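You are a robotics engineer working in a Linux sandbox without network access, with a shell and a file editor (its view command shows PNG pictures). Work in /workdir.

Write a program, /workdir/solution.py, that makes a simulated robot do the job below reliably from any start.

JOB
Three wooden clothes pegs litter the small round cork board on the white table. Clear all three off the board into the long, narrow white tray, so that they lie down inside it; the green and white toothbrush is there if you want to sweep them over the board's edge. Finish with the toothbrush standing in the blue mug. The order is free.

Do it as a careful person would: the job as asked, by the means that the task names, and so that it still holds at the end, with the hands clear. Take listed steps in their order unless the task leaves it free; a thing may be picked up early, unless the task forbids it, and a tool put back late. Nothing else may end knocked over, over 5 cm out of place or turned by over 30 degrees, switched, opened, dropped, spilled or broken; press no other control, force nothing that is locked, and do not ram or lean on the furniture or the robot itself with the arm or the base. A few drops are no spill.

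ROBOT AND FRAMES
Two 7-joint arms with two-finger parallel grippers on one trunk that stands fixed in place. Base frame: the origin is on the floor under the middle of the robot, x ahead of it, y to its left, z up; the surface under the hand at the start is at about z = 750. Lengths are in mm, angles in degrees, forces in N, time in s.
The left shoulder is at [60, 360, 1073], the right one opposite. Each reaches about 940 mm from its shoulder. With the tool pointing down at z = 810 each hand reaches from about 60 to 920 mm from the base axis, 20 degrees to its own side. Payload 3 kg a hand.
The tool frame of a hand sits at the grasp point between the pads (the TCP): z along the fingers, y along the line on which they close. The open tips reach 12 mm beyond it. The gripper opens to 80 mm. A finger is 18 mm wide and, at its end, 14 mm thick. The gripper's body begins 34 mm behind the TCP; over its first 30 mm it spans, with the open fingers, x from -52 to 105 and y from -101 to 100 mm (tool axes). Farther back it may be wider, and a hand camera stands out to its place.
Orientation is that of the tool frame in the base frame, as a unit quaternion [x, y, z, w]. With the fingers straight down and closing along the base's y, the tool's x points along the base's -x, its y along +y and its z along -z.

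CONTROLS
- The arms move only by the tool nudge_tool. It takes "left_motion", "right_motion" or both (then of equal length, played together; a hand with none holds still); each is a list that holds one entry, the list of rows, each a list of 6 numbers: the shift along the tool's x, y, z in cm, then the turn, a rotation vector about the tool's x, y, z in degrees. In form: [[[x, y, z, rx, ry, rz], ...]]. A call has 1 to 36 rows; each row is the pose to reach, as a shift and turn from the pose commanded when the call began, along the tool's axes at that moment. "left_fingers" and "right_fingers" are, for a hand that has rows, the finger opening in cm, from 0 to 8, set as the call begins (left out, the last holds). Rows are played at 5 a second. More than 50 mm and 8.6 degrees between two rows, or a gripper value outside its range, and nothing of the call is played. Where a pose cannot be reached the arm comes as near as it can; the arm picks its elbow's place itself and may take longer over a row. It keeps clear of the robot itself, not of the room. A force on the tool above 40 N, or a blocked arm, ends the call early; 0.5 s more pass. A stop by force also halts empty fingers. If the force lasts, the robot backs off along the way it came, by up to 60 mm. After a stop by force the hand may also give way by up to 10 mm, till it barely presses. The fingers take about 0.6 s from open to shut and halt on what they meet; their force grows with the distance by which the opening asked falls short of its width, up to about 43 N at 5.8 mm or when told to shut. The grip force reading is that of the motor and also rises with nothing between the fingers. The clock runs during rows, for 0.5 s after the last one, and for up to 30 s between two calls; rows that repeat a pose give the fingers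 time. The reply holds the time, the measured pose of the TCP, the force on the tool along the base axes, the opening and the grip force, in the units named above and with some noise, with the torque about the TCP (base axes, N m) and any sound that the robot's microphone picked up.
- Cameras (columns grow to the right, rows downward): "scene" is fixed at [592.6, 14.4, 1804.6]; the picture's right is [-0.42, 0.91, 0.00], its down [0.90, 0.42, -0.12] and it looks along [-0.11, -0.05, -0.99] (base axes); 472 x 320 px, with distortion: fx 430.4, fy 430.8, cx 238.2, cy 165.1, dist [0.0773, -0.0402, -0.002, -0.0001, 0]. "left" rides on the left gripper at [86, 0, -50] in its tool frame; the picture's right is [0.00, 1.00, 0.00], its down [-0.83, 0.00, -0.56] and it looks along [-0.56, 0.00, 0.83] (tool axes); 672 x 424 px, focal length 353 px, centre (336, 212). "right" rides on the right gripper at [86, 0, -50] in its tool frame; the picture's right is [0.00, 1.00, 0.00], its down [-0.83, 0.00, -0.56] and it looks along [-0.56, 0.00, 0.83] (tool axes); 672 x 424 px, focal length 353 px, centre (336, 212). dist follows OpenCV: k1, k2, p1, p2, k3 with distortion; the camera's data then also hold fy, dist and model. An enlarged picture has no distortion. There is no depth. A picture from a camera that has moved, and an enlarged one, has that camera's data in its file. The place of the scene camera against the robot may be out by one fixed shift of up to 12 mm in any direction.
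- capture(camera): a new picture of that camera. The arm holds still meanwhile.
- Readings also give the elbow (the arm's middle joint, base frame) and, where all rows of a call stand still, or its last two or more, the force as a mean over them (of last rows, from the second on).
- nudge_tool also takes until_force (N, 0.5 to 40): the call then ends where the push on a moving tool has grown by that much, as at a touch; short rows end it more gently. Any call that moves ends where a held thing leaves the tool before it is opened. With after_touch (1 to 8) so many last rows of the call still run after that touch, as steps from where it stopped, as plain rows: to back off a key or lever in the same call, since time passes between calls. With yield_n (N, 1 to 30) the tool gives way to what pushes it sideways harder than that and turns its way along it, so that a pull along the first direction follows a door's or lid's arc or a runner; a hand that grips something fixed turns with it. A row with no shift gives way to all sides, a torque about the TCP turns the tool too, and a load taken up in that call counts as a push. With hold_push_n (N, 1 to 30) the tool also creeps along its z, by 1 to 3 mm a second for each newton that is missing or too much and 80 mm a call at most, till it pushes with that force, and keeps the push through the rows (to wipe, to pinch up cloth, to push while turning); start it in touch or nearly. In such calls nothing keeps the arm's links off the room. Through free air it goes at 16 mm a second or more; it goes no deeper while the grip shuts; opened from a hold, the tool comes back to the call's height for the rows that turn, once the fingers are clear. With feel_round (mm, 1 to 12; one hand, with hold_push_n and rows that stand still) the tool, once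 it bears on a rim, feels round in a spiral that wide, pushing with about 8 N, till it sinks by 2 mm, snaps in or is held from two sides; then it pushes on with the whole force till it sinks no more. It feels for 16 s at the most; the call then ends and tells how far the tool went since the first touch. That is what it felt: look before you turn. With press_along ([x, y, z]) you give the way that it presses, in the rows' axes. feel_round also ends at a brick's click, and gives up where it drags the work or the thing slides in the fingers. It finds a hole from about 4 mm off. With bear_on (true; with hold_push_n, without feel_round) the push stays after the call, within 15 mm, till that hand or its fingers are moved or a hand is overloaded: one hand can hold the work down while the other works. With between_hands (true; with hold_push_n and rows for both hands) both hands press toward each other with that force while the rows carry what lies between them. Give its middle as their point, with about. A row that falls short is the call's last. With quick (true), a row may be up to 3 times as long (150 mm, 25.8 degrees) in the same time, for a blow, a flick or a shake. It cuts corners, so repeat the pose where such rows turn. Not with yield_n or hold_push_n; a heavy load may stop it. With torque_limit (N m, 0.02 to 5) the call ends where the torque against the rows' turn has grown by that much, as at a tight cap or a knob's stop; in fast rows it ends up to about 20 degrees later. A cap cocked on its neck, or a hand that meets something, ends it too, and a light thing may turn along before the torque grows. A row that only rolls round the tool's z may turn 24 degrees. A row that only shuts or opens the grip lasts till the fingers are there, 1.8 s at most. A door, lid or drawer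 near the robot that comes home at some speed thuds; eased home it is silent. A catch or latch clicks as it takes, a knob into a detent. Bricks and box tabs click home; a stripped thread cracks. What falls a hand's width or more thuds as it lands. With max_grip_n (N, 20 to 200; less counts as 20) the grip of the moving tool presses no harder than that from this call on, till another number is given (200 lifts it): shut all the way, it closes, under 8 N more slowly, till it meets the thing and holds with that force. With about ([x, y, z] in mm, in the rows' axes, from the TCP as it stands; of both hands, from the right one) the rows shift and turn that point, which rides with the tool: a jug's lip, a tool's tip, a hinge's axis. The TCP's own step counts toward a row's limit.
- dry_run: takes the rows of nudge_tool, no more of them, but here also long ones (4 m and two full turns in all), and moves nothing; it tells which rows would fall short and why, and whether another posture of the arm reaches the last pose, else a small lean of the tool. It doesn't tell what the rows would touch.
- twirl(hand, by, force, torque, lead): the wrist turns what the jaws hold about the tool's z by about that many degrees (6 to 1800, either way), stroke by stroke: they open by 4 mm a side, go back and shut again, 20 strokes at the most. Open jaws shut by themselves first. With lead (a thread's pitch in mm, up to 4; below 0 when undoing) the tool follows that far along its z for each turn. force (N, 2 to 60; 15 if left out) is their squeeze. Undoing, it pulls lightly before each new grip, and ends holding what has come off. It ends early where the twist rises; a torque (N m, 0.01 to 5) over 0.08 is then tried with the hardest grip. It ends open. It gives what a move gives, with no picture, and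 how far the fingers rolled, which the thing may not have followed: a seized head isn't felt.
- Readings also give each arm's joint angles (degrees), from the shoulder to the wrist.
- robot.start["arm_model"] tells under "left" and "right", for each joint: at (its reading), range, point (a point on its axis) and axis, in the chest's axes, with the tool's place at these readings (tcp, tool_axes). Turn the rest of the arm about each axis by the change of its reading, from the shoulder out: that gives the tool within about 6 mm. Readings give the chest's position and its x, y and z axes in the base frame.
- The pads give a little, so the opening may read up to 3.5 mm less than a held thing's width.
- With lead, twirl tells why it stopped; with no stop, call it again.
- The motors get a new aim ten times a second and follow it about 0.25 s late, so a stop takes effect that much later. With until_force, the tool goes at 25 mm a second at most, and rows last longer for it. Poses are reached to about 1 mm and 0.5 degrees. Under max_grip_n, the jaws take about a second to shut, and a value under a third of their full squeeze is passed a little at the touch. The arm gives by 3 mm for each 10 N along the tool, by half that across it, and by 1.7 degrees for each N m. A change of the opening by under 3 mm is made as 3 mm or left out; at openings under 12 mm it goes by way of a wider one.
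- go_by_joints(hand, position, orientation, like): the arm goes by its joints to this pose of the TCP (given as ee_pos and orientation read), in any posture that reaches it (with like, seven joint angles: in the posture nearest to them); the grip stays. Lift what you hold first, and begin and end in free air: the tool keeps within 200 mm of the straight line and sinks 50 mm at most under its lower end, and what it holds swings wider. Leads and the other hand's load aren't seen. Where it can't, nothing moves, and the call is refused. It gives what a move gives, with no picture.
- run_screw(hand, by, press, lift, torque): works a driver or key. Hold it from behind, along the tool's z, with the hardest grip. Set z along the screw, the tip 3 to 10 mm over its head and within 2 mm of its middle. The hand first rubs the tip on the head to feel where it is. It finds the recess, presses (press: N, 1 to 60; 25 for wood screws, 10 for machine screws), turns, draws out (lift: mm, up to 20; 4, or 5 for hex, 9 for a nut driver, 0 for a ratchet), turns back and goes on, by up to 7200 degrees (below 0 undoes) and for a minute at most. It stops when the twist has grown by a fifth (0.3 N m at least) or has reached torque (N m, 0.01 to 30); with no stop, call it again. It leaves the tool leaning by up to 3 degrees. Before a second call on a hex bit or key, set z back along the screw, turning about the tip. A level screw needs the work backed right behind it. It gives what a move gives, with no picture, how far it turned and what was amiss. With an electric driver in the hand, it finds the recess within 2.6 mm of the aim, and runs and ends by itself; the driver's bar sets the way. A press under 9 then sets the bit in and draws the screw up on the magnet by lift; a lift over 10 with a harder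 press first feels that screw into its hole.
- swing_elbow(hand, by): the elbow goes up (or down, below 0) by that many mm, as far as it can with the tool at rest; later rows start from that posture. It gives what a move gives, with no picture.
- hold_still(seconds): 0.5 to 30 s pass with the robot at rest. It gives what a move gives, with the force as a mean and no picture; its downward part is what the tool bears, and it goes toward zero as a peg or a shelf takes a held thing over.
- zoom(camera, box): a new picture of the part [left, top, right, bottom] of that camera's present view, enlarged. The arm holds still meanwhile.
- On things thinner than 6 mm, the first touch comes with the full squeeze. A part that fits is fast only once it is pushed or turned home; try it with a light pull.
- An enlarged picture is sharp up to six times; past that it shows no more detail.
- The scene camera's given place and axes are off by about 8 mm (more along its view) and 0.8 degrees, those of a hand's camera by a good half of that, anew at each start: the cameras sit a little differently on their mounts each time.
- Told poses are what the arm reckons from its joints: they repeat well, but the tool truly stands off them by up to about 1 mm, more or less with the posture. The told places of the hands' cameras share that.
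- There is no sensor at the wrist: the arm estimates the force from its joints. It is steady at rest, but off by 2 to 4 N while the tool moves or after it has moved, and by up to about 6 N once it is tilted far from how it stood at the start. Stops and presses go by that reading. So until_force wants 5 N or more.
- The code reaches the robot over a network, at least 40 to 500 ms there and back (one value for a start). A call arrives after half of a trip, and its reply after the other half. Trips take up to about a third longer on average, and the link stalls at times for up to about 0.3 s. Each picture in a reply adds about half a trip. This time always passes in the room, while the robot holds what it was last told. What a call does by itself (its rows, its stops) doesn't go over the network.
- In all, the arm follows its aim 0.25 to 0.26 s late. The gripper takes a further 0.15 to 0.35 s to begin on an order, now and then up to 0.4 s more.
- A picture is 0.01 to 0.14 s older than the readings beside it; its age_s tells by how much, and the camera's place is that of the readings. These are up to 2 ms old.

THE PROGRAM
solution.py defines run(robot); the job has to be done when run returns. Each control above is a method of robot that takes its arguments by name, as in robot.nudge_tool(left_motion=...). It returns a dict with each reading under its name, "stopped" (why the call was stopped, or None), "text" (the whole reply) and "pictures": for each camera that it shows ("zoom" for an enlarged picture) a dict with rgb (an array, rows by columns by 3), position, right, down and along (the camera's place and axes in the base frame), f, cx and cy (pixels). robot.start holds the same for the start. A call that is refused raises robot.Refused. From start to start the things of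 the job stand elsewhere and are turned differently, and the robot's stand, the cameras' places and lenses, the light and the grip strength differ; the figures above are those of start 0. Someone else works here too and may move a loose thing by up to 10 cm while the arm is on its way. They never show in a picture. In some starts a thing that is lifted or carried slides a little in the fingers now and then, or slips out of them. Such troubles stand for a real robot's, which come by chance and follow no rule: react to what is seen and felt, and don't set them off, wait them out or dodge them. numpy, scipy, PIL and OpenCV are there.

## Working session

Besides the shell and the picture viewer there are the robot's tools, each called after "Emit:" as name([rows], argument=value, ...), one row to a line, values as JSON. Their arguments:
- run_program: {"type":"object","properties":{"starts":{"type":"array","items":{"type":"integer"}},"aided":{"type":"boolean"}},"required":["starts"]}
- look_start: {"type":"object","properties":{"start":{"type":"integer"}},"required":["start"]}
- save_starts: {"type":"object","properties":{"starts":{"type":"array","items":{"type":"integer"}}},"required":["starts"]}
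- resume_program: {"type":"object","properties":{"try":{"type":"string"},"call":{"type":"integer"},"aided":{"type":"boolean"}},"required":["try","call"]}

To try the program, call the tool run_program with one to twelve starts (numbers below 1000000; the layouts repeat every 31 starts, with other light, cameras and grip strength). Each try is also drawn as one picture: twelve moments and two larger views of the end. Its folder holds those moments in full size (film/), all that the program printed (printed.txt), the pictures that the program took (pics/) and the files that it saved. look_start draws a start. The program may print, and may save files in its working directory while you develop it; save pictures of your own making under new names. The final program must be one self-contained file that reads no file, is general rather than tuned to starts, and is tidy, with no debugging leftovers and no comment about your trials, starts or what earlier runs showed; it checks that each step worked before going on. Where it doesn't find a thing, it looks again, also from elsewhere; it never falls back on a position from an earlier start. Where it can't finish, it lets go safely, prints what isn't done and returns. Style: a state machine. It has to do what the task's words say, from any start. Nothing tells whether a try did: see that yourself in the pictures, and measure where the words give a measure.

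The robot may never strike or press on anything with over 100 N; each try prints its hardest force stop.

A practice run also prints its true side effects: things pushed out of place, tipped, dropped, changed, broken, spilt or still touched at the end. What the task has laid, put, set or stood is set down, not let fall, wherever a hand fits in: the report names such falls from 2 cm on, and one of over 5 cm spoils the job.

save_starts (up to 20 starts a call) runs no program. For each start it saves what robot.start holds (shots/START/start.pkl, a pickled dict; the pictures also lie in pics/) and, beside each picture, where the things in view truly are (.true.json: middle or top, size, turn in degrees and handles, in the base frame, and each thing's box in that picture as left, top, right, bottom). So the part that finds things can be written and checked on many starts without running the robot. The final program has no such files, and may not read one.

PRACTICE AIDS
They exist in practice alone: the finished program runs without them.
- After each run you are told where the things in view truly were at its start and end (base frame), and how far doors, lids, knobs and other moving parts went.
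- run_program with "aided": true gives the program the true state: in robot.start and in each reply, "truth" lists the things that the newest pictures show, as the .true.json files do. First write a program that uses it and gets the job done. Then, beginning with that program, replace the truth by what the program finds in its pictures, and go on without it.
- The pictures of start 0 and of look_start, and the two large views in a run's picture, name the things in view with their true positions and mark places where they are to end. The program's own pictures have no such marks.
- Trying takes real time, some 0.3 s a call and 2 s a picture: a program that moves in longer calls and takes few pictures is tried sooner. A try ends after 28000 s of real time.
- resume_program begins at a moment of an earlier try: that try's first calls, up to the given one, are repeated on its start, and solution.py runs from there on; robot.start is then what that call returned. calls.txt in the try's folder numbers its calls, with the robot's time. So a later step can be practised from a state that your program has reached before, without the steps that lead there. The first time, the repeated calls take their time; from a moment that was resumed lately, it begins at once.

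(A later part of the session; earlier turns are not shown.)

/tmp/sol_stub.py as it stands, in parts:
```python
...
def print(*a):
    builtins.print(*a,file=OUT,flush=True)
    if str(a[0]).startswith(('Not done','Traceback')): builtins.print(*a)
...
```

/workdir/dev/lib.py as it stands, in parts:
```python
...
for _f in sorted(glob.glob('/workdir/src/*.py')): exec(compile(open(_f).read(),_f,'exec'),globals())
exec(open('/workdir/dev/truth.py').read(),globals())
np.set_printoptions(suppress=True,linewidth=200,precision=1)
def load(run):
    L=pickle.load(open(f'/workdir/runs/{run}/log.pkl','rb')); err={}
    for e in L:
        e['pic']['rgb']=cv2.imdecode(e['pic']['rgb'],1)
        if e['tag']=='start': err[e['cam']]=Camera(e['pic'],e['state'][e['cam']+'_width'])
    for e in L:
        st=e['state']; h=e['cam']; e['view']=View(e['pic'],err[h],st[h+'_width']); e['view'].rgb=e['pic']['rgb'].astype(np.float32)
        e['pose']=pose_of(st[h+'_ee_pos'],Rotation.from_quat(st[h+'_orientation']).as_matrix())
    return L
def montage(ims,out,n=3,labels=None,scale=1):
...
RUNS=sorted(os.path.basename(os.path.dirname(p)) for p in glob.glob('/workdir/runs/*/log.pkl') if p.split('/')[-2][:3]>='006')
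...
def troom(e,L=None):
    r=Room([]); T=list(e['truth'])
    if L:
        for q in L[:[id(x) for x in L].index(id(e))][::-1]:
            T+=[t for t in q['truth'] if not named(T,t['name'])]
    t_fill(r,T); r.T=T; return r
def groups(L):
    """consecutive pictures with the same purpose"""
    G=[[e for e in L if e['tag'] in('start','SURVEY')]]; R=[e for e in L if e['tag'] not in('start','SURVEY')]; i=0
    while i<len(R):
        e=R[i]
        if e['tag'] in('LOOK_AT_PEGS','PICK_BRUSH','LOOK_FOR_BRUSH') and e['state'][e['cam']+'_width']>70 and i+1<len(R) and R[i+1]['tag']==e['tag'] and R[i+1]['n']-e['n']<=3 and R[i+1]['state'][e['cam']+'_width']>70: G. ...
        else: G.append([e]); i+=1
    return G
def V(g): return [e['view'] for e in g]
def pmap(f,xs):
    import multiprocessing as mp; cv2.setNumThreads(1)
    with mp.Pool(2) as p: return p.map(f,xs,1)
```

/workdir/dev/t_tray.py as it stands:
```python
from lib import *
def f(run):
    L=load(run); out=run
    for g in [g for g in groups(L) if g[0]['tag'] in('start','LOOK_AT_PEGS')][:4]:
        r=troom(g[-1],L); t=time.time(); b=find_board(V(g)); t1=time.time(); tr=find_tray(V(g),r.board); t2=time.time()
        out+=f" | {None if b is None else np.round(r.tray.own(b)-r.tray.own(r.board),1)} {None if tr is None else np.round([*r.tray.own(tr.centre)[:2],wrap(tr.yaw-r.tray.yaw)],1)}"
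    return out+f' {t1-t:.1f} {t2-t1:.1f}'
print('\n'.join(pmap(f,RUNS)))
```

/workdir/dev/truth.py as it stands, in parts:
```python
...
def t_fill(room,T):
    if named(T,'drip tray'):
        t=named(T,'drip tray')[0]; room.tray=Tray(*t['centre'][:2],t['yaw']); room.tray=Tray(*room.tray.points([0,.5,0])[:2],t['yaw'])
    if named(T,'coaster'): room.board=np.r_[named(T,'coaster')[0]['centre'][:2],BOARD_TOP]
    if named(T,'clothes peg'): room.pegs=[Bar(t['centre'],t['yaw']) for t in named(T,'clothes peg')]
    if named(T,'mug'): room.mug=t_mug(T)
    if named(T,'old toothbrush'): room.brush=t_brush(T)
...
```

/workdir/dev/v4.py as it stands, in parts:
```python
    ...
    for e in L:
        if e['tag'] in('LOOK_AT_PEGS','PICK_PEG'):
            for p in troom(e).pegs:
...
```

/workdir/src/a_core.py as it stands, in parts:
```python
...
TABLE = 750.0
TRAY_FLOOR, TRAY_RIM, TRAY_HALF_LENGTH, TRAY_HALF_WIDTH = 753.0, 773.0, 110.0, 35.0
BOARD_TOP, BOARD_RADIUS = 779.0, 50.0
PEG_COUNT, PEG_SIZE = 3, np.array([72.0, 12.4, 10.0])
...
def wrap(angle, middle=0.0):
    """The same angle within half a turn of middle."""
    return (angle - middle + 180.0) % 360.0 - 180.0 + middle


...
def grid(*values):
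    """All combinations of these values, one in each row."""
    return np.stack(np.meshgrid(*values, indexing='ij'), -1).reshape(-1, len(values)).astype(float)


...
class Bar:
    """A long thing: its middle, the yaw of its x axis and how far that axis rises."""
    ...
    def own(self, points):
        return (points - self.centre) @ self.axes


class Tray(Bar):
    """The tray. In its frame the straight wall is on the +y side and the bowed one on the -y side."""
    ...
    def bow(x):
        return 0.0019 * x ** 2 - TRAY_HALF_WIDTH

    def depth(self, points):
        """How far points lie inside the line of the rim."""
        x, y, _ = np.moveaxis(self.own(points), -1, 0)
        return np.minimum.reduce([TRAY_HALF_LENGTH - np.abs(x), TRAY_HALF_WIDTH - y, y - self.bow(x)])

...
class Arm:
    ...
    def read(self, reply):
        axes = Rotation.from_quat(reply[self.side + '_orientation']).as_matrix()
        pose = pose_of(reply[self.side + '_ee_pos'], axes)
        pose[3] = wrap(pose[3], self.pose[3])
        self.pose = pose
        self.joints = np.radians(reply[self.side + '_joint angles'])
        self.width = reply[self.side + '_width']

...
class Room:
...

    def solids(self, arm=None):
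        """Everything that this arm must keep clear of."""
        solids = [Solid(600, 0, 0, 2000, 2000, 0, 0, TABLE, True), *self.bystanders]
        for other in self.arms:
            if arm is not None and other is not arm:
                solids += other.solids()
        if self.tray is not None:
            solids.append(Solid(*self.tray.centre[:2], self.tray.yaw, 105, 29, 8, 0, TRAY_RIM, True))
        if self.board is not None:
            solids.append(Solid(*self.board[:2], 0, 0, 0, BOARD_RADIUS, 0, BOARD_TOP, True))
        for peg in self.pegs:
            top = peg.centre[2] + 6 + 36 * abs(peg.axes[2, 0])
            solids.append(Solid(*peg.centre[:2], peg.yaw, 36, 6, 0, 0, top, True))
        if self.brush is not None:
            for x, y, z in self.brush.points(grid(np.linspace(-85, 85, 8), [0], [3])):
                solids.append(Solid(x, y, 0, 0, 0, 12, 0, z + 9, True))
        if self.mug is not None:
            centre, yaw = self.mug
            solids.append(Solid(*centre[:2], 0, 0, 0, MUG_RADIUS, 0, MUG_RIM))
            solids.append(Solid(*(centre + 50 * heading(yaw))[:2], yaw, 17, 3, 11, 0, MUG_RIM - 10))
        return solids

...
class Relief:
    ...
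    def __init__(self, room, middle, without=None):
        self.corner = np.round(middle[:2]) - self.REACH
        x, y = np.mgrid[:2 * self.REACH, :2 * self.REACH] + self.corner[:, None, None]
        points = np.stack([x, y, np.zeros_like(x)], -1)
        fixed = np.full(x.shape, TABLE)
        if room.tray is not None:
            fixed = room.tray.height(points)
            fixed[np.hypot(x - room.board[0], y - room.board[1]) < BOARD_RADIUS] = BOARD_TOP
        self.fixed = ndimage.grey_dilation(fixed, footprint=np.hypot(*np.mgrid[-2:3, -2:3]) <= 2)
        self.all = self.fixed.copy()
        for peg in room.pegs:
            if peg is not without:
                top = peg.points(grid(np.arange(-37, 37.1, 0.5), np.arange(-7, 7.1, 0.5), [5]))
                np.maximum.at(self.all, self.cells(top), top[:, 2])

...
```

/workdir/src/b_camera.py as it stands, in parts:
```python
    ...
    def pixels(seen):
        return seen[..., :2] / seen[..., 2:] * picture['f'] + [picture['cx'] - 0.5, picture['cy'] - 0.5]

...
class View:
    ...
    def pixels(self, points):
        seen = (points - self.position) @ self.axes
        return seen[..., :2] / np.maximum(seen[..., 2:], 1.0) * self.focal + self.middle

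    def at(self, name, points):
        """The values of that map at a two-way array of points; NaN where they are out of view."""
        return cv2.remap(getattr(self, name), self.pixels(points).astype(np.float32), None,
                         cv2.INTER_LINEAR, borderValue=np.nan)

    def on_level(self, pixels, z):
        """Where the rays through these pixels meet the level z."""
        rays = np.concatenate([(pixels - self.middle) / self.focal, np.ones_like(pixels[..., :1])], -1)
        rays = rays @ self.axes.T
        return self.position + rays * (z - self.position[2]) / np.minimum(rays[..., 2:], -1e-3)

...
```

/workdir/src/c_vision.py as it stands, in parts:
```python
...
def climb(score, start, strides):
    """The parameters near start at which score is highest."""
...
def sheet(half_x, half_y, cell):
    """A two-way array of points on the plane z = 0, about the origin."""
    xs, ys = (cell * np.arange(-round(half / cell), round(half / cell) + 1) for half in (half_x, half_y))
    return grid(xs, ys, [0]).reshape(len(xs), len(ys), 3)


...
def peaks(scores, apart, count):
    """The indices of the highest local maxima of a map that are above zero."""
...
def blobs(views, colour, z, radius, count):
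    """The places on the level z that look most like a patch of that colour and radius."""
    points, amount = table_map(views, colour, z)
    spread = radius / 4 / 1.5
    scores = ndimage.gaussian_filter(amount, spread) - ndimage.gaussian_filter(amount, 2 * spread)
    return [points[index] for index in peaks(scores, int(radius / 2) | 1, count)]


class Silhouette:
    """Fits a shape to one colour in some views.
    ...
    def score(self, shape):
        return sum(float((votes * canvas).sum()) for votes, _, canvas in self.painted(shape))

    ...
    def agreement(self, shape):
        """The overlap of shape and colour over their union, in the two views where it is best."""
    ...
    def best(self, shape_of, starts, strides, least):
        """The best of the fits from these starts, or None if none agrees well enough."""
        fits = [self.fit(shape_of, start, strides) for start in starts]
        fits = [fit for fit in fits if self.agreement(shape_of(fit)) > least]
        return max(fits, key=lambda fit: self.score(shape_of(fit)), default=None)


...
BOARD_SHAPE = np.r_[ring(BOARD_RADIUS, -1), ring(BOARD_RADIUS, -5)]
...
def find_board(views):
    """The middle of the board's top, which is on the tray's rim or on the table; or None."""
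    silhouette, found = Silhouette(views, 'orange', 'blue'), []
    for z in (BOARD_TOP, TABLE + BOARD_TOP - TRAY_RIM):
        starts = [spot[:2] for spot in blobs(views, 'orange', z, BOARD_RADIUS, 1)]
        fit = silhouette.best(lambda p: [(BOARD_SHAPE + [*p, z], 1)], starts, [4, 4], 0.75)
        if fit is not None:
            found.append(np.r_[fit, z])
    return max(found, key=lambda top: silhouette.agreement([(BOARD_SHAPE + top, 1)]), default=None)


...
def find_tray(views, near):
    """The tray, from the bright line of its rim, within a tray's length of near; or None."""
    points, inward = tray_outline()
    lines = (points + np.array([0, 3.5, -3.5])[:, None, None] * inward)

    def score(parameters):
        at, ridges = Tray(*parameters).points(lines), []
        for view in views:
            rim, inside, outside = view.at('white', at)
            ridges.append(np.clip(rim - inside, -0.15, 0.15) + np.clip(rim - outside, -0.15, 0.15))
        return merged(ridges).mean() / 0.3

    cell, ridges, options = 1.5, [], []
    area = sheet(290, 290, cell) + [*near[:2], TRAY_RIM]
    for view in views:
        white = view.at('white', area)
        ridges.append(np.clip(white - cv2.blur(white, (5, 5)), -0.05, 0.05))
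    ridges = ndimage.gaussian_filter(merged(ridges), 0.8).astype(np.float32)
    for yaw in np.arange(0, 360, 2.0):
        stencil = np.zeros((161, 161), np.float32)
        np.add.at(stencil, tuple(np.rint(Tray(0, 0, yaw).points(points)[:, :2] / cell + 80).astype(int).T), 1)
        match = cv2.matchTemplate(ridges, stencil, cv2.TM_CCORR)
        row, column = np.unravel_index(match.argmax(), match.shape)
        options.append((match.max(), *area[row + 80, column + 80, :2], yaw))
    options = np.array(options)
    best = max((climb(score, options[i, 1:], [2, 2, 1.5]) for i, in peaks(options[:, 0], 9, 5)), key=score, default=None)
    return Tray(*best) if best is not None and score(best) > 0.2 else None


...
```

View /workdir/view/m.png

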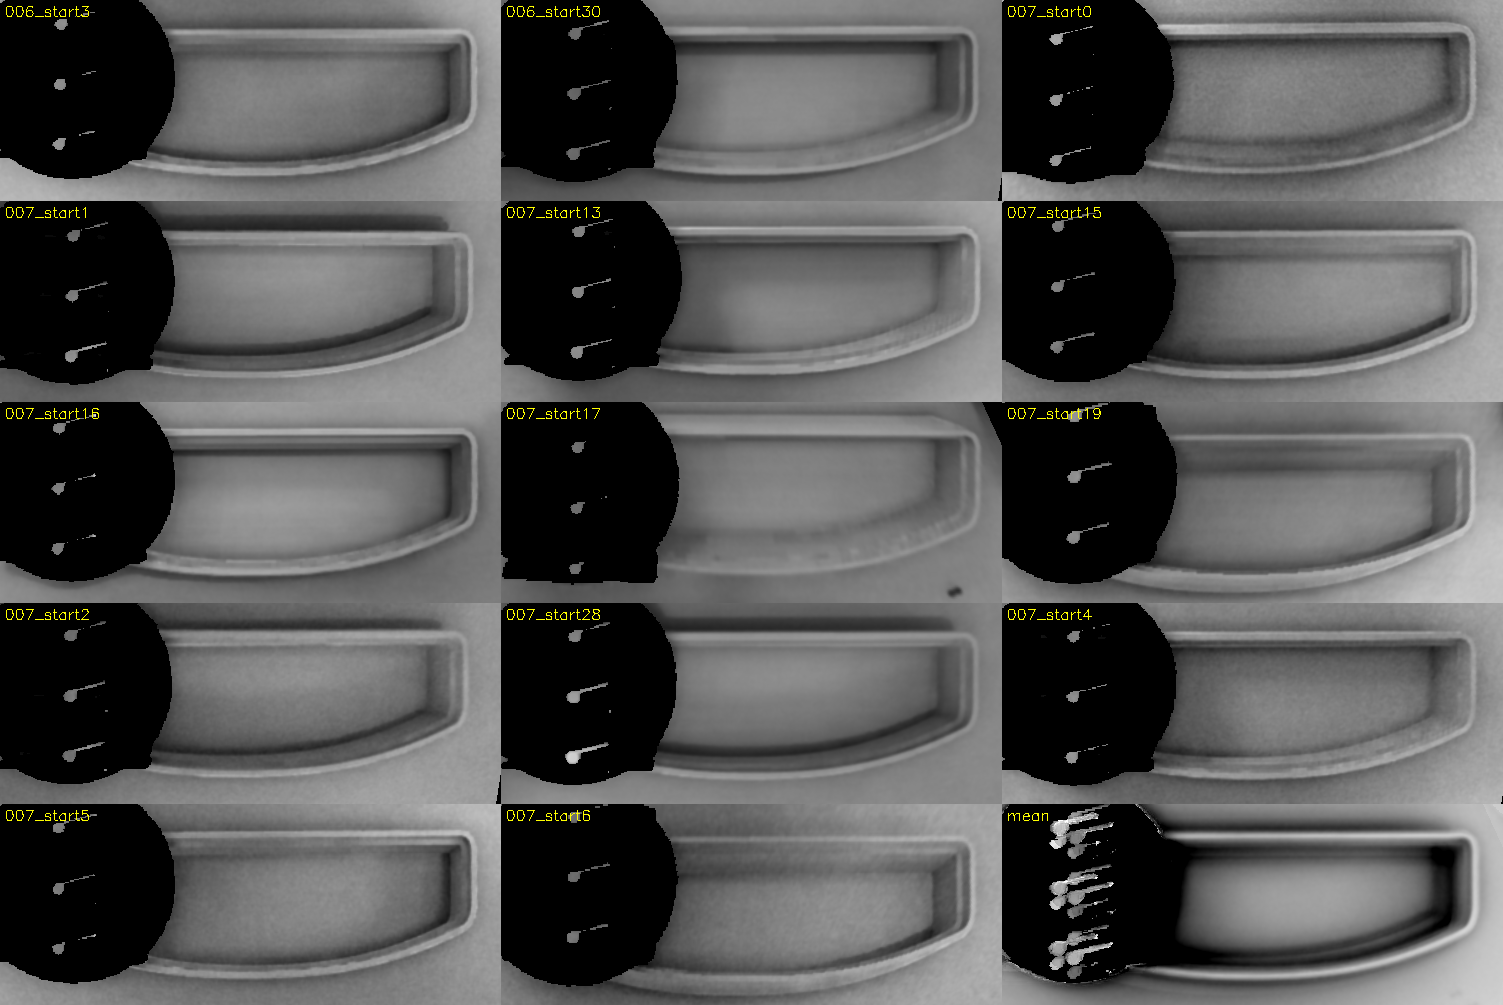

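```bash
cd /workdir && python - <<'E'
s=open('src/a_core.py').read()
s=s.replace("753.0, 773.0, 110.0, 35.0","753.0, 773.0, 111.0, 35.0").replace("0.0019 * x","0.00195 * x")
open('src/a_core.py','w').write(s)
s=open('src/c_vision.py').read()
s=s.replace("white - cv2.blur(white, (5, 5))","white - cv2.GaussianBlur(white, (7, 7), 1.6)")
s=s.replace("""    silhouette, found = Silhouette(views, 'orange', 'blue'), []
    for z in (BOARD_TOP, TABLE + BOARD_TOP - TRAY_RIM):
        starts = [spot[:2] for spot in blobs(views, 'orange', z, BOARD_RADIUS, 1)]
        fit = silhouette.best(lambda p: [(BOARD_SHAPE + [*p, z], 1)], starts, [4, 4], 0.75)
        if fit is not None:
            found.append(np.r_[fit, z])
    return max(found, key=lambda top: silhouette.agreement([(BOARD_SHAPE + top, 1)]), default=None)
""","""    silhouette, found, least = Silhouette(views, 'orange', 'blue'), None, 0.75
    for z in (BOARD_TOP, TABLE + BOARD_TOP - TRAY_RIM):
        starts = [spot[:2] for spot in blobs(views, 'orange', z, BOARD_RADIUS, 1)]
        fit = silhouette.best(lambda p: [(BOARD_SHAPE + [*p, z], 1)], starts, [4, 4], least)
        if fit is not None:
            found = np.r_[fit, z]
            least = silhouette.agreement([(BOARD_SHAPE + found, 1)]) + 0.06
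    return found
""")
s=s.replace("    return Tray(*best) if best","    DBG.append(score(best))\n    return Tray(*best) if best")
open('src/c_vision.py','w').write(s)
s=open('dev/truth.py').read()
s=s.replace("[0,.5,0]","[0,-.35,0]"); open('dev/truth.py','w').write(s+"DBG=[]\n")
E
cd dev; sed -i 's/,1)}"$/,1)} {DBG[-1]:.2f}"/' t_tray.py; python t_tray.py
```

```text
006_start3 | [0.  1.7 0. ] [ 1.   1.5 -0.1] 0.46 | [1.2 0.  0. ] [ 0.  -0.3  0.1] 0.67 | [0.9 0.5 0. ] [-0.3  0.   0.1] 0.67 | [1.4 0.5 0. ] [-0.1  0.1  0. ] 0.69 0.1 0.3
006_start30 | [-2.3 -4.5  0. ] [-0.9 -3.3  0.3] 0.46 | [ 0.6 -0.   0. ] [1.3 0.2 0.4] 0.67 | [ 0.8 -0.4  0. ] [ 0.6 -0.2  0.3] 0.66 | [ 0.8 -0.   0. ] [ 0.9 -0.2  0.2] 0.67 0.1 0.3
007_start0 | [0.3 0.2 0. ] [0.8 3.1 0.7] 0.31 | [-0.9  0.4  0. ] [-1.3  1.2  0.2] 0.65 | [-0.7  0.2  0. ] [-0.9  1.8  0.3] 0.63 | [-0.3  0.1  0. ] [-0.9  2.2  0.2] 0.65 0.1 0.3
007_start1 | [-0.4 -0.4  0. ] [-0.4 -2.  -0. ] 0.49 | [ 0.1 -0.3  0. ] [-0.3 -0.8  0. ] 0.64 | [-0.4 -0.5  0. ] [-0.8 -1.6 -0. ] 0.64 | [-0.2 -0.8  0. ] [-1.7 -1.9  0.3] 0.65 0.1 0.3
007_start13 | [ 1.1 -0.7  0. ] [-2.   0.1  0.3] 0.38 | [1.9 0.5 0. ] [1.5 0.6 0.7] 0.64 | [0.9 0.4 0. ] [1.6 1.  0.5] 0.66 | [1.4 0.7 0. ] [ 0.8  1.6 -0.1] 0.64 0.1 0.3
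007_start15 | [0.6 0.4 0. ] [0.7 0.2 0.4] 0.56 | [ 0.3 -0.6  0. ] [-0.3 -1.7  0.7] 0.64 | [ 0.7 -0.3  0. ] [-0.4 -0.6  0.4] 0.65 | [ 0.5 -0.3  0. ] [-0.7 -0.4  0.3] 0.66 0.1 0.3
007_start16 | [2.4 0.1 0. ] [3.5 2.5 0.3] 0.42 | [0.3 0.8 0. ] [0.2 0.7 0.3] 0.67 | [0.5 0.6 0. ] [-0.1  0.7  0.1] 0.68 | [0.3 0.6 0. ] [-0.1  0.5  0.4] 0.70 0.0 0.3
007_start17 | [0.9 0.6 0. ] [1.6 3.6 0. ] 0.35 | [0.8 0.3 0. ] [ 1.8  1.1 -0.4] 0.59 | [0.5 0.2 0. ] [ 1.9  1.  -0. ] 0.61 | [ 1.4 -0.1  0. ] [ 1.7  0.7 -0.3] 0.62 0.1 0.3
007_start19 | [-0.6 -2.6  0. ] [-0.1 -2.2  1.4] 0.25 | [ 0.5 -2.   0. ] [-0.6 -2.3  0.4] 0.66 | [-0.  -1.7  0. ] [-0.5 -2.   0.2] 0.66 | [ 0.4 -1.4  0. ] [-1.1 -2.3  0.6] 0.66 0.1 0.3
007_start2 | [-2.9  0.3  0. ] [-3.3 -0.1  0.5] 0.34 | [-2.   0.5  0. ] [-2.6  0.   0.2] 0.61 | [-1.1  0.5  0. ] [-3.3 -0.2  0.7] 0.64 | [-1.5  0.5  0. ] [-3.4 -0.4  0.8] 0.64 0.1 0.3
007_start28 | [ 0.1 -0.7  0. ] [-0.1 -1.5  0.4] 0.52 | [-0.1  0.2  0. ] [ 1.3 -0.6  0.3] 0.65 | [ 0.7 -0.1  0. ] [ 1.3 -1.7  0.8] 0.64 | [0.5 0.2 0. ] [ 1.2 -0.6  0.4] 0.63 0.1 0.3
007_start4 | [-0.2 -1.6  0. ] [-1.1 -0.8  0.3] 0.39 | [ 0.2 -0.3  0. ] [-0.8 -0.1  0.3] 0.65 | [-0.3  0.   0. ] [-0.6  0.2  0.1] 0.65 | [-0.3 -0.3  0. ] [-0.6 -0.1  0.3] 0.66 0.1 0.3
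007_start5 | [-1.4 -0.4  0. ] [ 1.1 -0.5  0.6] 0.62 | [1.  0.7 0. ] [0.4 0.4 0.9] 0.65 | [0.8 0.7 0. ] [ 0.1  0.1 -0. ] 0.66 | [1.2 1.1 0. ] [ 0.2  1.2 -0.4] 0.66 0.1 0.3
007_start6 | [ 2.1 -1.7  0. ] [ 1.5 -2.5  0.4] 0.56 | [ 0.5 -0.7  0. ] [ 0.1 -2.1  0.5] 0.65 | [ 0.9 -1.5  0. ] [-0.4 -1.6  0.3] 0.64 | [ 0.9 -1.2  0. ] [-0.1 -1.7  0.4] 0.64 0.1 0.3
```

```bash
cd /workdir && cat >> src/c_vision.py <<'E'


# ---------------------------------------------------------------- the pegs

PEG_FACE = sheet(39, 8, 1.0)


def peg_patterns():
    """How wood-coloured a peg's top is with its spring up, and with a wooden back up."""
    fine = sheet(39, 8, 0.25)
    x, y = fine[..., 0], fine[..., 1]
    spring_up = np.where((np.abs(x) < 36) & (np.abs(y) < 6.2), 0.0, -0.6)
    spring_up[np.abs(y) < np.interp(x, [-36, -8, 7, 11.3, 15.5], [4.6, 0.5, 0.3, 2.5, 0.3])] = -0.6
    spring_up[(np.abs(x - 7) < 8) & (np.abs(y - 2.3 - 0.28 * x) < 0.6)] = -1.2
    spring_up[np.hypot(x + 1.8, y) < 2.8] = -1.4
    back_up = np.where((np.abs(x) < 36) & (np.abs(y) < 5), 0.0, -0.6)
    back_up[(np.abs(x - 15) < 0.6) & (np.abs(y) < 5)] = -1.2
    return [ndimage.gaussian_filter(p, 3)[::4, ::4].astype(np.float32) for p in (spring_up, back_up)]


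PEG_PATTERNS = peg_patterns()
PEG_TOPS = (PEG_SIZE[2] / 2, PEG_SIZE[1] / 2)


def peg_likeness(views, peg, side):
    """How much the views show a peg there: its pattern, in wood that is smooth unlike the cork."""
    points, pattern, scores = peg.points(PEG_FACE + [0, 0, PEG_TOPS[side]]), PEG_PATTERNS[side], []
    for view in views:
        wood = view.at('wood', points)
        seen = np.isfinite(wood)
        if seen.mean() > 0.6:
            a, b = wood[seen] - wood[seen].mean(), pattern[seen] - pattern[seen].mean()
            plain = seen[2:] & seen[:-2] & (pattern[2:] > -0.1) & (pattern[:-2] > -0.1)
            roughness = np.abs(wood[2:] - wood[:-2])[plain].mean()
            scores.append(a @ b / np.sqrt((a @ a) * (b @ b) + 1e-6) - 2 * roughness)
    return np.mean(scores) if scores else -1.0


def peg_sightings(view):
    """Where one view may show pegs: (middle of the top if it is at the rim's height, yaw, side up)."""
    _, _, boxes, _ = cv2.connectedComponentsWithStats((view.orange > 0.5).astype(np.uint8))
    found = []
    for left, top, width, height, area in boxes[1:]:
        corners = view.on_level(grid([left, left + width], [top, top + height]), TRAY_RIM)
        middle = corners.mean(0)
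        reach = np.linalg.norm(corners - middle, axis=1).max()
        if area < 150 or not 20 < reach < 200:
            continue
        patch = sheet(reach + 15, reach + 15, 1.0)
        for yaw in np.arange(0, 180, 4.0):
            points = Bar(middle, yaw).points(patch)
            wood = view.at('wood', points)
            wood[np.isnan(wood)] = np.nanmin(view.wood)
            inside = cv2.blur(np.nan_to_num(view.at('orange', points)), (9, 61))[39:-39, 8:-8] > 0.6
            for (side, pattern), turn in product(enumerate(PEG_PATTERNS), (0, 180)):
                if inside.any():
                    match = cv2.matchTemplate(wood, np.rot90(pattern, turn // 90), cv2.TM_CCOEFF_NORMED) * inside
                    found += [(match[i, j], points[i + 39, j + 8], yaw + turn, side)
                              for i, j in peaks(np.where(match > 0.3, match, 0), 9, 3)]
    return [sighting[1:] for sighting in sorted(found, key=lambda s: -s[0])[:60]]


def rest_level(room, point):
    """The height of the board, the tray's floor or the table under a point."""
    if np.linalg.norm((point - room.board)[:2]) < BOARD_RADIUS and point[2] > room.board[2] - 3:
        return room.board[2]
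    return TRAY_FLOOR if room.tray.depth(point) > 0 else TABLE


def slide_peg(views, peg, side):
    """The peg slid and turned, at its height, to where it fits the views best."""
    def peg_of(p):
        return Bar([*p[:2], peg.centre[2]], p[2], peg.rise)
    return peg_of(climb(lambda p: peg_likeness(views, peg_of(p), side), [*peg.centre[:2], peg.yaw], [1.5, 1.5, 2]))


def same_place(peg, other):
    axis = grid(np.linspace(-30, 30, 13), [0], [0])
    apart = (peg.points(axis)[:, None] - other.points(axis)) / [10, 10, 7]
    return np.linalg.norm(apart, axis=2).min() < 1


def find_pegs(views, room):
    """The pegs that these views show, flat or leaning."""
    options = []
    for view in views:
        for top, yaw, side in peg_sightings(view):
            pixel = view.pixels(top)
            along_ray = [Bar(view.on_level(pixel, z) - [0, 0, PEG_TOPS[side]], yaw) for z in np.arange(760, 800, 3.0)]
            scores = [peg_likeness(views, peg, side) for peg in along_ray]
            options.append((max(scores), along_ray[int(np.argmax(scores))], side))
    pegs, tried = [], 0
    for _, peg, side in sorted(options, key=lambda o: -o[0]):
        if len(pegs) == PEG_COUNT or tried == 12 or any(same_place(peg, other) for other in pegs):
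            continue
        tried += 1
        fit = climb(lambda p: peg_likeness(views, Bar(p[:3], *p[3:]), side), [*peg.centre, peg.yaw, 0], [1.5, 1.5, 3, 2, 6])
        peg = Bar(fit[:3], *fit[3:])
        flat = slide_peg(views, Bar([*fit[:2], rest_level(room, peg.centre) + PEG_TOPS[side]], peg.yaw), side)
        DBG.append((side, round(peg_likeness(views, peg, side), 2), round(peg_likeness(views, flat, side), 2), np.round(fit[[2, 4]], 1).tolist()))
        if abs(peg.centre[2] - flat.centre[2]) + 0.5 * abs(peg.rise) < 4 or peg.centre[2] < flat.centre[2]:
            peg = flat
        if peg_likeness(views, peg, side) > 0.35 and not any(same_place(peg, other) for other in pegs):
            pegs.append(peg)
    return pegs


def refit_peg(view, peg):
    """The peg as one closer view shows it, or None if it is no longer there."""
    fits = [(slide_peg([view], peg, side), side) for side in (0, 1)]
    seen, side = max(fits, key=lambda fit: peg_likeness([view], *fit))
    still = np.linalg.norm(seen.centre - peg.centre) < 5 and abs(seen.yaw - peg.yaw) < 6
    DBG.append(round(peg_likeness([view], seen, side), 2))
    return seen if still and peg_likeness([view], seen, side) > 0.3 else None
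E
cd dev; cat > t_peg.py <<'E'
from lib import *
import lib
def err(p,r):
    q=min(r.pegs,key=lambda q:np.linalg.norm(q.centre-p.centre)); return np.round([*q.own(p.centre),wrap(p.yaw-q.yaw),p.rise],1)
def f(run):
    L=load(run); out=run+'\n'; last=[]
    for g in [g for g in groups(L) if g[0]['tag'] in('LOOK_AT_PEGS','PICK_PEG')]:
        r=troom(g[-1],L); t=time.time(); DBG.clear()
        if g[0]['tag']=='PICK_PEG':
            p=min(last,key=lambda p:np.linalg.norm((p.centre-g[0]['pose'][:3])[:2])); q=refit_peg(g[0]['view'],p); out+=f'   hover {DBG} {q and err(q,r)}\n'; continue
        lib.PEG_COUNT=4; last=find_pegs(V(g),r)
        out+=f"  {len(last)} {time.time()-t:.1f}s worst {np.abs([err(p,r) for p in last[:3]]).max(0)} {DBG[:3]} false {max([d[1] for d in DBG[3:]],default=0):.2f}"+('' if g[0] is not [e for e in L if e['tag']=='LOOK_AT_PEGS'][-2] else '\n')
    return out.replace('np.float32','').replace('np.float64','')
print(''.join(pmap(f,sys.argv[1:] or RUNS[:6])))
E
python t_peg.py
```

```text
006_start3
  3 1.6s worst [0.7 0.2 0.  0.6 0. ] [(0, (0.66), (0.64), [782.3, 1.2]), (0, (0.67), (0.64), [782.7, 4.8]), (0, (0.61), (0.58), [782.5, 5.4])] false 0.37   hover [(0.56)] [-0.4 -0.6  0.   0.1  0. ]
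  3 1.7s worst [0.8 0.8 0.  0.5 0. ] [(0, (0.83), (0.82), [756.6, -0.6]), (0, (0.66), (0.64), [782.3, 1.3]), (0, (0.65), (0.62), [782.5, 3.9])] false 0.39   hover [(0.55)] [-0.  -0.9  0.   0.8  0. ]
  3 1.7s worst [0.6 0.4 0.  0.1 0. ] [(0, (0.84), (0.82), [755.8, -0.4]), (0, (0.84), (0.81), [755.8, -0.4]), (0, (0.65), (0.6), [781.2, 1.5])] false 0.34   hover [(0.52)] [-0.2 -1.3  0.   0.4  0. ]
  3 1.1s worst [0.7 0.4 0.  0.2 0. ] [(0, (0.82), (0.82), [757.0, -0.5]), (0, (0.82), (0.81), [757.0, -0.9]), (0, (0.84), (0.83), [756.8, -0.7])] false 0.00
006_start30
  3 1.8s worst [0.9 0.5 0.  0.4 0. ] [(0, (0.71), (0.71), [783.5, 2.6]), (0, (0.7), (0.69), [782.8, 0.9]), (0, (0.6), (0.59), [783.7, 3.7])] false 0.44   hover [(0.58)] [ 0.1 -0.4  0.   0.3  0. ]
  3 1.8s worst [0.4 0.6 0.  0.8 0. ] [(0, (0.84), (0.84), [758.1, -1.7]), (0, (0.7), (0.69), [782.7, 0.5]), (0, (0.64), (0.64), [783.7, 2.3])] false 0.49   hover [(0.59)] [ 0.9 -0.9  0.  -0.6  0. ]
  3 1.7s worst [0.4 0.5 0.  0.5 0. ] [(0, (0.81), (0.81), [757.9, 0.7]), (0, (0.79), (0.79), [757.9, -1.8]), (0, (0.64), (0.62), [783.4, 3.7])] false 0.28   hover [(0.64)] [ 0.6 -0.8  0.  -0.2  0. ]
  3 1.6s worst [0.7 0.3 0.  0.5 0. ] [(0, (0.77), (0.77), [758.3, -0.4]), (0, (0.78), (0.78), [758.2, -2.9]), (0, (0.79), (0.79), [758.6, -2.1])] false 0.00
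007_start0
  3 1.5s worst [1.2 1.1 0.  0.4 0. ] [(0, (0.57), (0.56), [782.4, -1.2]), (0, (0.6), (0.59), [783.4, 3.7]), (0, (0.58), (0.57), [783.5, 3.0])] false 0.44   hover [(0.44)] [-0.   0.8  0.  -0.2  0. ]
  4 1.0s worst [1.3 1.  0.  1.  0. ] [(0, (0.83), (0.77), [755.0, -1.9]), (0, (0.58), (0.54), [781.2, -1.6]), (0, (0.52), (0.5), [782.2, 1.9])] false 0.45   hover [(0.48)] [-0.1  0.6  0.  -1.   0. ]
  3 1.5s worst [1.2 1.  0.  0.3 0. ] [(0, (0.82), (0.8), [758.6, -4.1]), (0, (0.79), (0.78), [758.7, -4.4]), (0, (0.55), (0.54), [783.8, -2.2])] false 0.32   hover [(0.53)] [-0.6  0.4  0.   0.1  0. ]
  3 1.1s worst [1.3 1.9 0.  1.  0. ] [(0, (0.81), (0.76), [756.0, -3.5]), (0, (0.75), (0.7), [755.2, -2.9]), (0, (0.78), (0.73), [756.2, -5.0])] false 0.27
007_start1
  3 1.4s worst [0.7 0.5 0.  0.3 0. ] [(0, (0.66), (0.65), [783.9, 3.5]), (0, (0.66), (0.66), [783.3, 2.8]), (0, (0.68), (0.68), [783.1, 0.0])] false 0.54   hover [(0.55)] [-1.1 -1.   0.   0.2  0. ]
  3 1.4s worst [1.8 0.7 0.  0.2 0. ] [(0, (0.81), (0.71), [753.2, 1.3]), (0, (0.66), (0.59), [780.3, 1.6]), (0, (0.64), (0.56), [780.1, 2.9])] false 0.50   hover [(0.59)] [-0.4 -1.3  0.   0.9  0. ]
  3 1.4s worst [2.  1.  0.  0.5 0. ] [(0, (0.83), (0.79), [754.9, -1.2]), (0, (0.84), (0.79), [754.8, -1.6]), (0, (0.67), (0.64), [781.7, -0.0])] false 0.53   hover [(0.53)] None
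  3 1.2s worst [1.6 0.5 0.  0.3 0. ] [(0, (0.83), (0.81), [755.7, -0.3]), (0, (0.82), (0.8), [755.8, -0.4]), (0, (0.82), (0.8), [755.8, -0.2])] false 0.36
007_start13
  3 1.4s worst [1.8 0.7 0.  0.5 0. ] [(0, (0.62), (0.61), [782.5, 2.2]), (0, (0.6), (0.57), [782.9, 6.6]), (0, (0.56), (0.53), [783.5, 5.3])] false 0.40   hover [(0.46)] [ 0.4 -0.2  0.  -0.3  0. ]
  3 1.5s worst [1.3 1.3 0.  0.6 0. ] [(0, (0.85), (0.83), [755.8, -0.0]), (0, (0.64), (0.62), [781.9, 1.5]), (0, (0.56), (0.53), [782.7, 4.0])] false 0.40   hover [(0.55)] [ 1.3  0.2  0.  -0.7  0. ]
  3 1.6s worst [1.3 0.9 0.  0.7 0. ] [(0, (0.75), (0.63), [752.3, 3.6]), (0, (0.71), (0.61), [752.7, 2.2]), (0, (0.5), (0.4), [780.3, 6.5])] false 0.37   hover [(0.47)] [ 1.4 -0.2  0.  -0.3  0. ]
  4 1.3s worst [1.4 1.  0.  0.5 0. ] [(0, (0.74), (0.7), [754.7, 1.2]), (0, (0.74), (0.69), [754.6, 1.5]), (0, (0.79), (0.73), [754.3, 1.8])] false 0.57
007_start15
  3 1.4s worst [0.7 0.6 0.  0.5 0. ] [(0, (0.66), (0.64), [782.2, 1.3]), (0, (0.63), (0.61), [783.2, 4.8]), (0, (0.63), (0.59), [782.6, 4.9])] false 0.38   hover [(0.5)] [-0.4 -1.   0.   0.7  0. ]
  3 1.6s worst [0.4 0.5 0.  0.5 0. ] [(0, (0.83), (0.81), [756.0, -1.3]), (0, (0.67), (0.64), [781.7, 0.1]), (0, (0.63), (0.6), [782.3, 4.6])] false 0.47   hover [(0.53)] None
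  3 1.7s worst [0.4 0.4 0.  0.5 0. ] [(0, (0.83), (0.82), [756.6, -1.2]), (0, (0.84), (0.82), [756.3, -0.5]), (0, (0.66), (0.64), [782.3, 1.2])] false 0.49   hover [(0.48)] None
  3 1.2s worst [0.3 0.4 0.  0.4 0. ] [(0, (0.83), (0.82), [756.4, -0.8]), (0, (0.79), (0.77), [756.1, -0.9]), (0, (0.77), (0.75), [756.0, -1.0])] false 0.00
```

```bash
cd /workdir && python - <<'E'
s=open('src/c_vision.py').read()
i=s.index("PEG_PATTERNS = peg_patterns()")
s=s[:i]+'''class Peg(Bar):
    """A peg that lies with its spring up (side 0) or with a wooden back up (side 1)."""
    PATTERNS, TOPS = peg_patterns(), (PEG_SIZE[2] / 2, PEG_SIZE[1] / 2)

    def __init__(self, side, centre, yaw, rise=0.0):
        super().__init__(centre, yaw, rise)
        self.side = side

    def likeness(self, views):
        """How much the views show this peg: its pattern, in wood that is smooth unlike the cork."""
        points, pattern, scores = self.points(PEG_FACE + [0, 0, self.TOPS[self.side]]), self.PATTERNS[self.side], []
        for view in views:
            wood = view.at('wood', points)
            seen = np.isfinite(wood)
            if seen.mean() > 0.6:
                a, b = wood[seen] - wood[seen].mean(), pattern[seen] - pattern[seen].mean()
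                plain = seen[2:] & seen[:-2] & (pattern[2:] > -0.1) & (pattern[:-2] > -0.1)
                roughness = np.abs(wood[2:] - wood[:-2])[plain].mean()
                DBG2.append((a @ b / np.sqrt((a @ a) * (b @ b) + 1e-6),roughness, np.nanmean(view.at('orange',points)[pattern>-0.1])))
                scores.append(a @ b / np.sqrt((a @ a) * (b @ b) + 1e-6) - 2 * roughness)
        return np.mean(scores) if scores else -1.0

    def slid(self, views, z):
        """The peg slid and turned, at the height z, to where it fits the views best."""
        def peg_of(p):
            return Peg(self.side, [*p[:2], z], p[2], self.rise)
        return peg_of(climb(lambda p: peg_of(p).likeness(views), [*self.centre[:2], self.yaw], [1.5, 1.5, 2]))

    def fitted(self, views, room):
        """The peg where it fits the views best, set flat on what is under it unless it clearly leans."""
        def peg_of(p):
            return Peg(self.side, p[:3], *p[3:])
        peg = peg_of(climb(lambda p: peg_of(p).likeness(views), [*self.centre, self.yaw, 0], [1.5, 1.5, 3, 2, 6]))
        self.raw = peg
        z = room.level_under(peg.centre) + self.TOPS[self.side]
        if peg.centre[2] - z > 3 or (abs(peg.rise) > 9 and peg.centre[2] > z):
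            return peg
        return Peg(self.side, peg.centre, peg.yaw).slid(views, z)

    def collides(self, other):
        axis = grid(np.linspace(-30, 30, 13), [0], [0])
        apart = (self.points(axis)[:, None] - other.points(axis)) / [10, 10, 7]
        return np.linalg.norm(apart, axis=2).min() < 1


def peg_sightings(view):
    """Where one view may show pegs: (the pixel of the middle of its top, yaw, side up)."""
    _, _, boxes, _ = cv2.connectedComponentsWithStats((view.orange > 0.5).astype(np.uint8))
    found = []
    for left, top, width, height, area in boxes[1:]:
        corners = view.on_level(grid([left, left + width], [top, top + height]), TRAY_RIM)
        middle = corners.mean(0)
        reach = np.linalg.norm(corners - middle, axis=1).max()
        if area < 150 or not 20 < reach < 200:
            continue
        patch = sheet(reach + 20, reach + 20, 1.0)
        for yaw in np.arange(0, 180, 4.0):
            points = Bar(middle, yaw).points(patch)
            wood = np.nan_to_num(view.at('wood', points), nan=np.nanmin(view.wood))
            wooden = cv2.blur(np.nan_to_num(view.at('orange', points)), (9, 61))[39:-39, 8:-8] > 0.6
            for side, turn in product((0, 1), (0, 180)) if wooden.any() else ():
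                match = cv2.matchTemplate(wood, np.rot90(Peg.PATTERNS[side], turn // 90), cv2.TM_CCOEFF_NORMED)
                found += [(match[i, j], view.pixels(points[i + 39, j + 8]), yaw + turn, side)
                          for i, j in peaks(match * wooden * (match > 0.3), 9, 3)]
    return [sighting[1:] for sighting in sorted(found, key=lambda s: -s[0])[:60]]


def find_pegs(views, room):
    """The pegs that these views show, flat or leaning."""
    options = []
    for view in views:
        for pixel, yaw, side in peg_sightings(view):
            on_ray = [Peg(side, view.on_level(pixel, z) - [0, 0, Peg.TOPS[side]], yaw) for z in range(760, 800, 3)]
            options.append(max(((peg.likeness(views), peg) for peg in on_ray), key=lambda o: o[0]))
    pegs, tries = [], 0
    for _, peg in sorted(options, key=lambda o: -o[0]):
        if len(pegs) < PEG_COUNT and tries < 12 and not any(map(peg.collides, pegs)):
            first = peg
            peg, tries = peg.fitted(views, room), tries + 1
            if not any(map(peg.collides, pegs)): DBG.append((peg, first.raw))
            if peg.likeness(views) > 0.35 and not any(map(peg.collides, pegs)):
                pegs.append(peg)
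    return pegs


def refit_peg(view, peg):
    """The peg as one closer view shows it, or None if it is no longer there."""
    seen = peg.slid([view], peg.centre[2])
    still = np.linalg.norm(seen.centre - peg.centre) < 5 and abs(seen.yaw - peg.yaw) < 6
    return seen if still and seen.likeness([view]) > 0.3 else None
'''
open('src/c_vision.py','w').write(s)
s=open('src/a_core.py').read()
s=s.replace('''    def solids(self, arm=None):
        """Everything''','''    def level_under(self, point):
        """The height of the board, the tray's floor or the table under a point."""
        if np.linalg.norm((point - self.board)[:2]) < BOARD_RADIUS and point[2] > self.board[2] - 3:
            return self.board[2]
        return TRAY_FLOOR if self.tray.depth(point) > 0 else TABLE

    def solids(self, arm=None):
        """Everything''')
s=s.replace("BOARD_RADIUS, 0, BOARD_TOP, True)","BOARD_RADIUS, 0, self.board[2], True)")
s=s.replace("""            fixed[np.hypot(x - room.board[0], y - room.board[1]) < BOARD_RADIUS] = BOARD_TOP""","""            fixed[np.hypot(x - room.board[0], y - room.board[1]) < BOARD_RADIUS] = room.board[2]""")
open('src/a_core.py','w').write(s)
open('dev/truth.py','a').write("DBG2=[]\n")
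E
cd dev; cat > t_peg2.py <<'E'
from lib import *
import lib
def draw(v,pegs,r,cols):
    im=v.rgb/np.percentile(v.rgb,90)*200; im=np.ascontiguousarray(np.clip(im,0,255).astype(np.uint8))
    c=v.pixels(r.tray.points([-40,0,773])).astype(int); im=cv2.resize(im,None,fx=2,fy=2)
    for p,col in zip(pegs,cols):
        cv2.polylines(im,[(v.pixels(p.points([[-36,-6,5],[36,-6,5],[36,6,5],[-36,6,5]]))*2+.5).round().astype(np.int32)],True,col,1)
    im=cv2.copyMakeBorder(im,400,400,400,400,0); return im[2*c[1]+400-150:2*c[1]+400+150,2*c[0]+400-260:2*c[0]+400+260]
def f(run):
    L=load(run); T=[];F=[]
    for g in [g for g in groups(L) if g[0]['tag']=='LOOK_AT_PEGS']:
        r=troom(g[-1],L); DBG.clear(); lib.PEG_COUNT=6; find_pegs(V(g),r)
        for p,raw in DBG:
            q=min(r.pegs,key=lambda q:np.linalg.norm(q.centre-p.centre)); ok=np.linalg.norm(q.centre-p.centre)<4
            DBG2.clear(); s=p.likeness(V(g)); d=np.mean(DBG2,0) if DBG2 else np.zeros(3)
            (T if ok else F).append((s,*d,p.side,p.centre[2],p.rise,None if ok else draw(g[0]['view'],[p],r,[(0,255,0)])))
    return T,F
R=pmap(f,RUNS); T=[t for r in R for t in r[0]]; F=sorted([t for r in R for t in r[1]],key=lambda t:-t[0])
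np.set_printoptions(precision=2)
A=np.array([t[:7] for t in T]); print(len(T)); print(np.percentile(A[A[:,5]>770],[0,10,50,90,100],axis=0)); print(np.percentile(A[A[:,5]<770],[0,10,50,90,100],axis=0)); print(len(F)); print(np.array([t[:7] for t in F[:15]]))
montage([t[7] for t in F[:9]],'m.png',3)
E
python t_peg2.py
```

```text
168
[[  0.4    0.46   0.02   0.95   0.   784.     0.  ]
 [  0.55   0.6    0.02   0.99   0.   784.     0.  ]
 [  0.6    0.65   0.03   1.     0.   784.     0.  ]
 [  0.69   0.74   0.03   1.     0.   784.     0.  ]
 [  0.73   0.77   0.04   1.     0.   784.     0.  ]]
[[  0.61   0.68   0.02   0.96   0.   758.     0.  ]
 [  0.72   0.78   0.02   0.98   0.   758.     0.  ]
 [  0.8    0.86   0.03   0.99   0.   758.     0.  ]
 [  0.83   0.89   0.04   1.     0.   758.     0.  ]
 [  0.85   0.9    0.04   1.     0.   758.     0.  ]]
82
[[  0.57   0.66   0.04   0.92   0.   780.03  -8.42]
 [  0.45   0.52   0.03   0.95   1.   774.46   5.26]
 [  0.38   0.51   0.07   0.85   0.   780.31  -1.17]
 [  0.34   0.48   0.07   0.79   1.   775.75   5.13]
 [  0.33   0.41   0.04   1.     1.   773.3    1.96]
 [  0.33   0.41   0.04   1.     1.   773.22   1.92]
 [  0.33   0.41   0.04   1.     1.   773.31   1.89]
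 [  0.33   0.38   0.03   1.     0.   772.62  -2.55]
 [  0.32   0.38   0.03   1.     0.   773.77  -4.03]
 [  0.32   0.45   0.06   0.81   1.   775.01   4.69]
 [  0.32   0.47   0.07   0.79   1.   775.23  -4.48]
 [  0.32   0.47   0.07   0.79   1.   774.85  -3.9 ]
 [  0.32   0.37   0.02   1.     0.   774.99  -3.16]
 [  0.32   0.38   0.03   1.     1.   769.08  -0.61]
 [  0.32   0.38   0.03   1.     0.   773.22  -1.91]]
```

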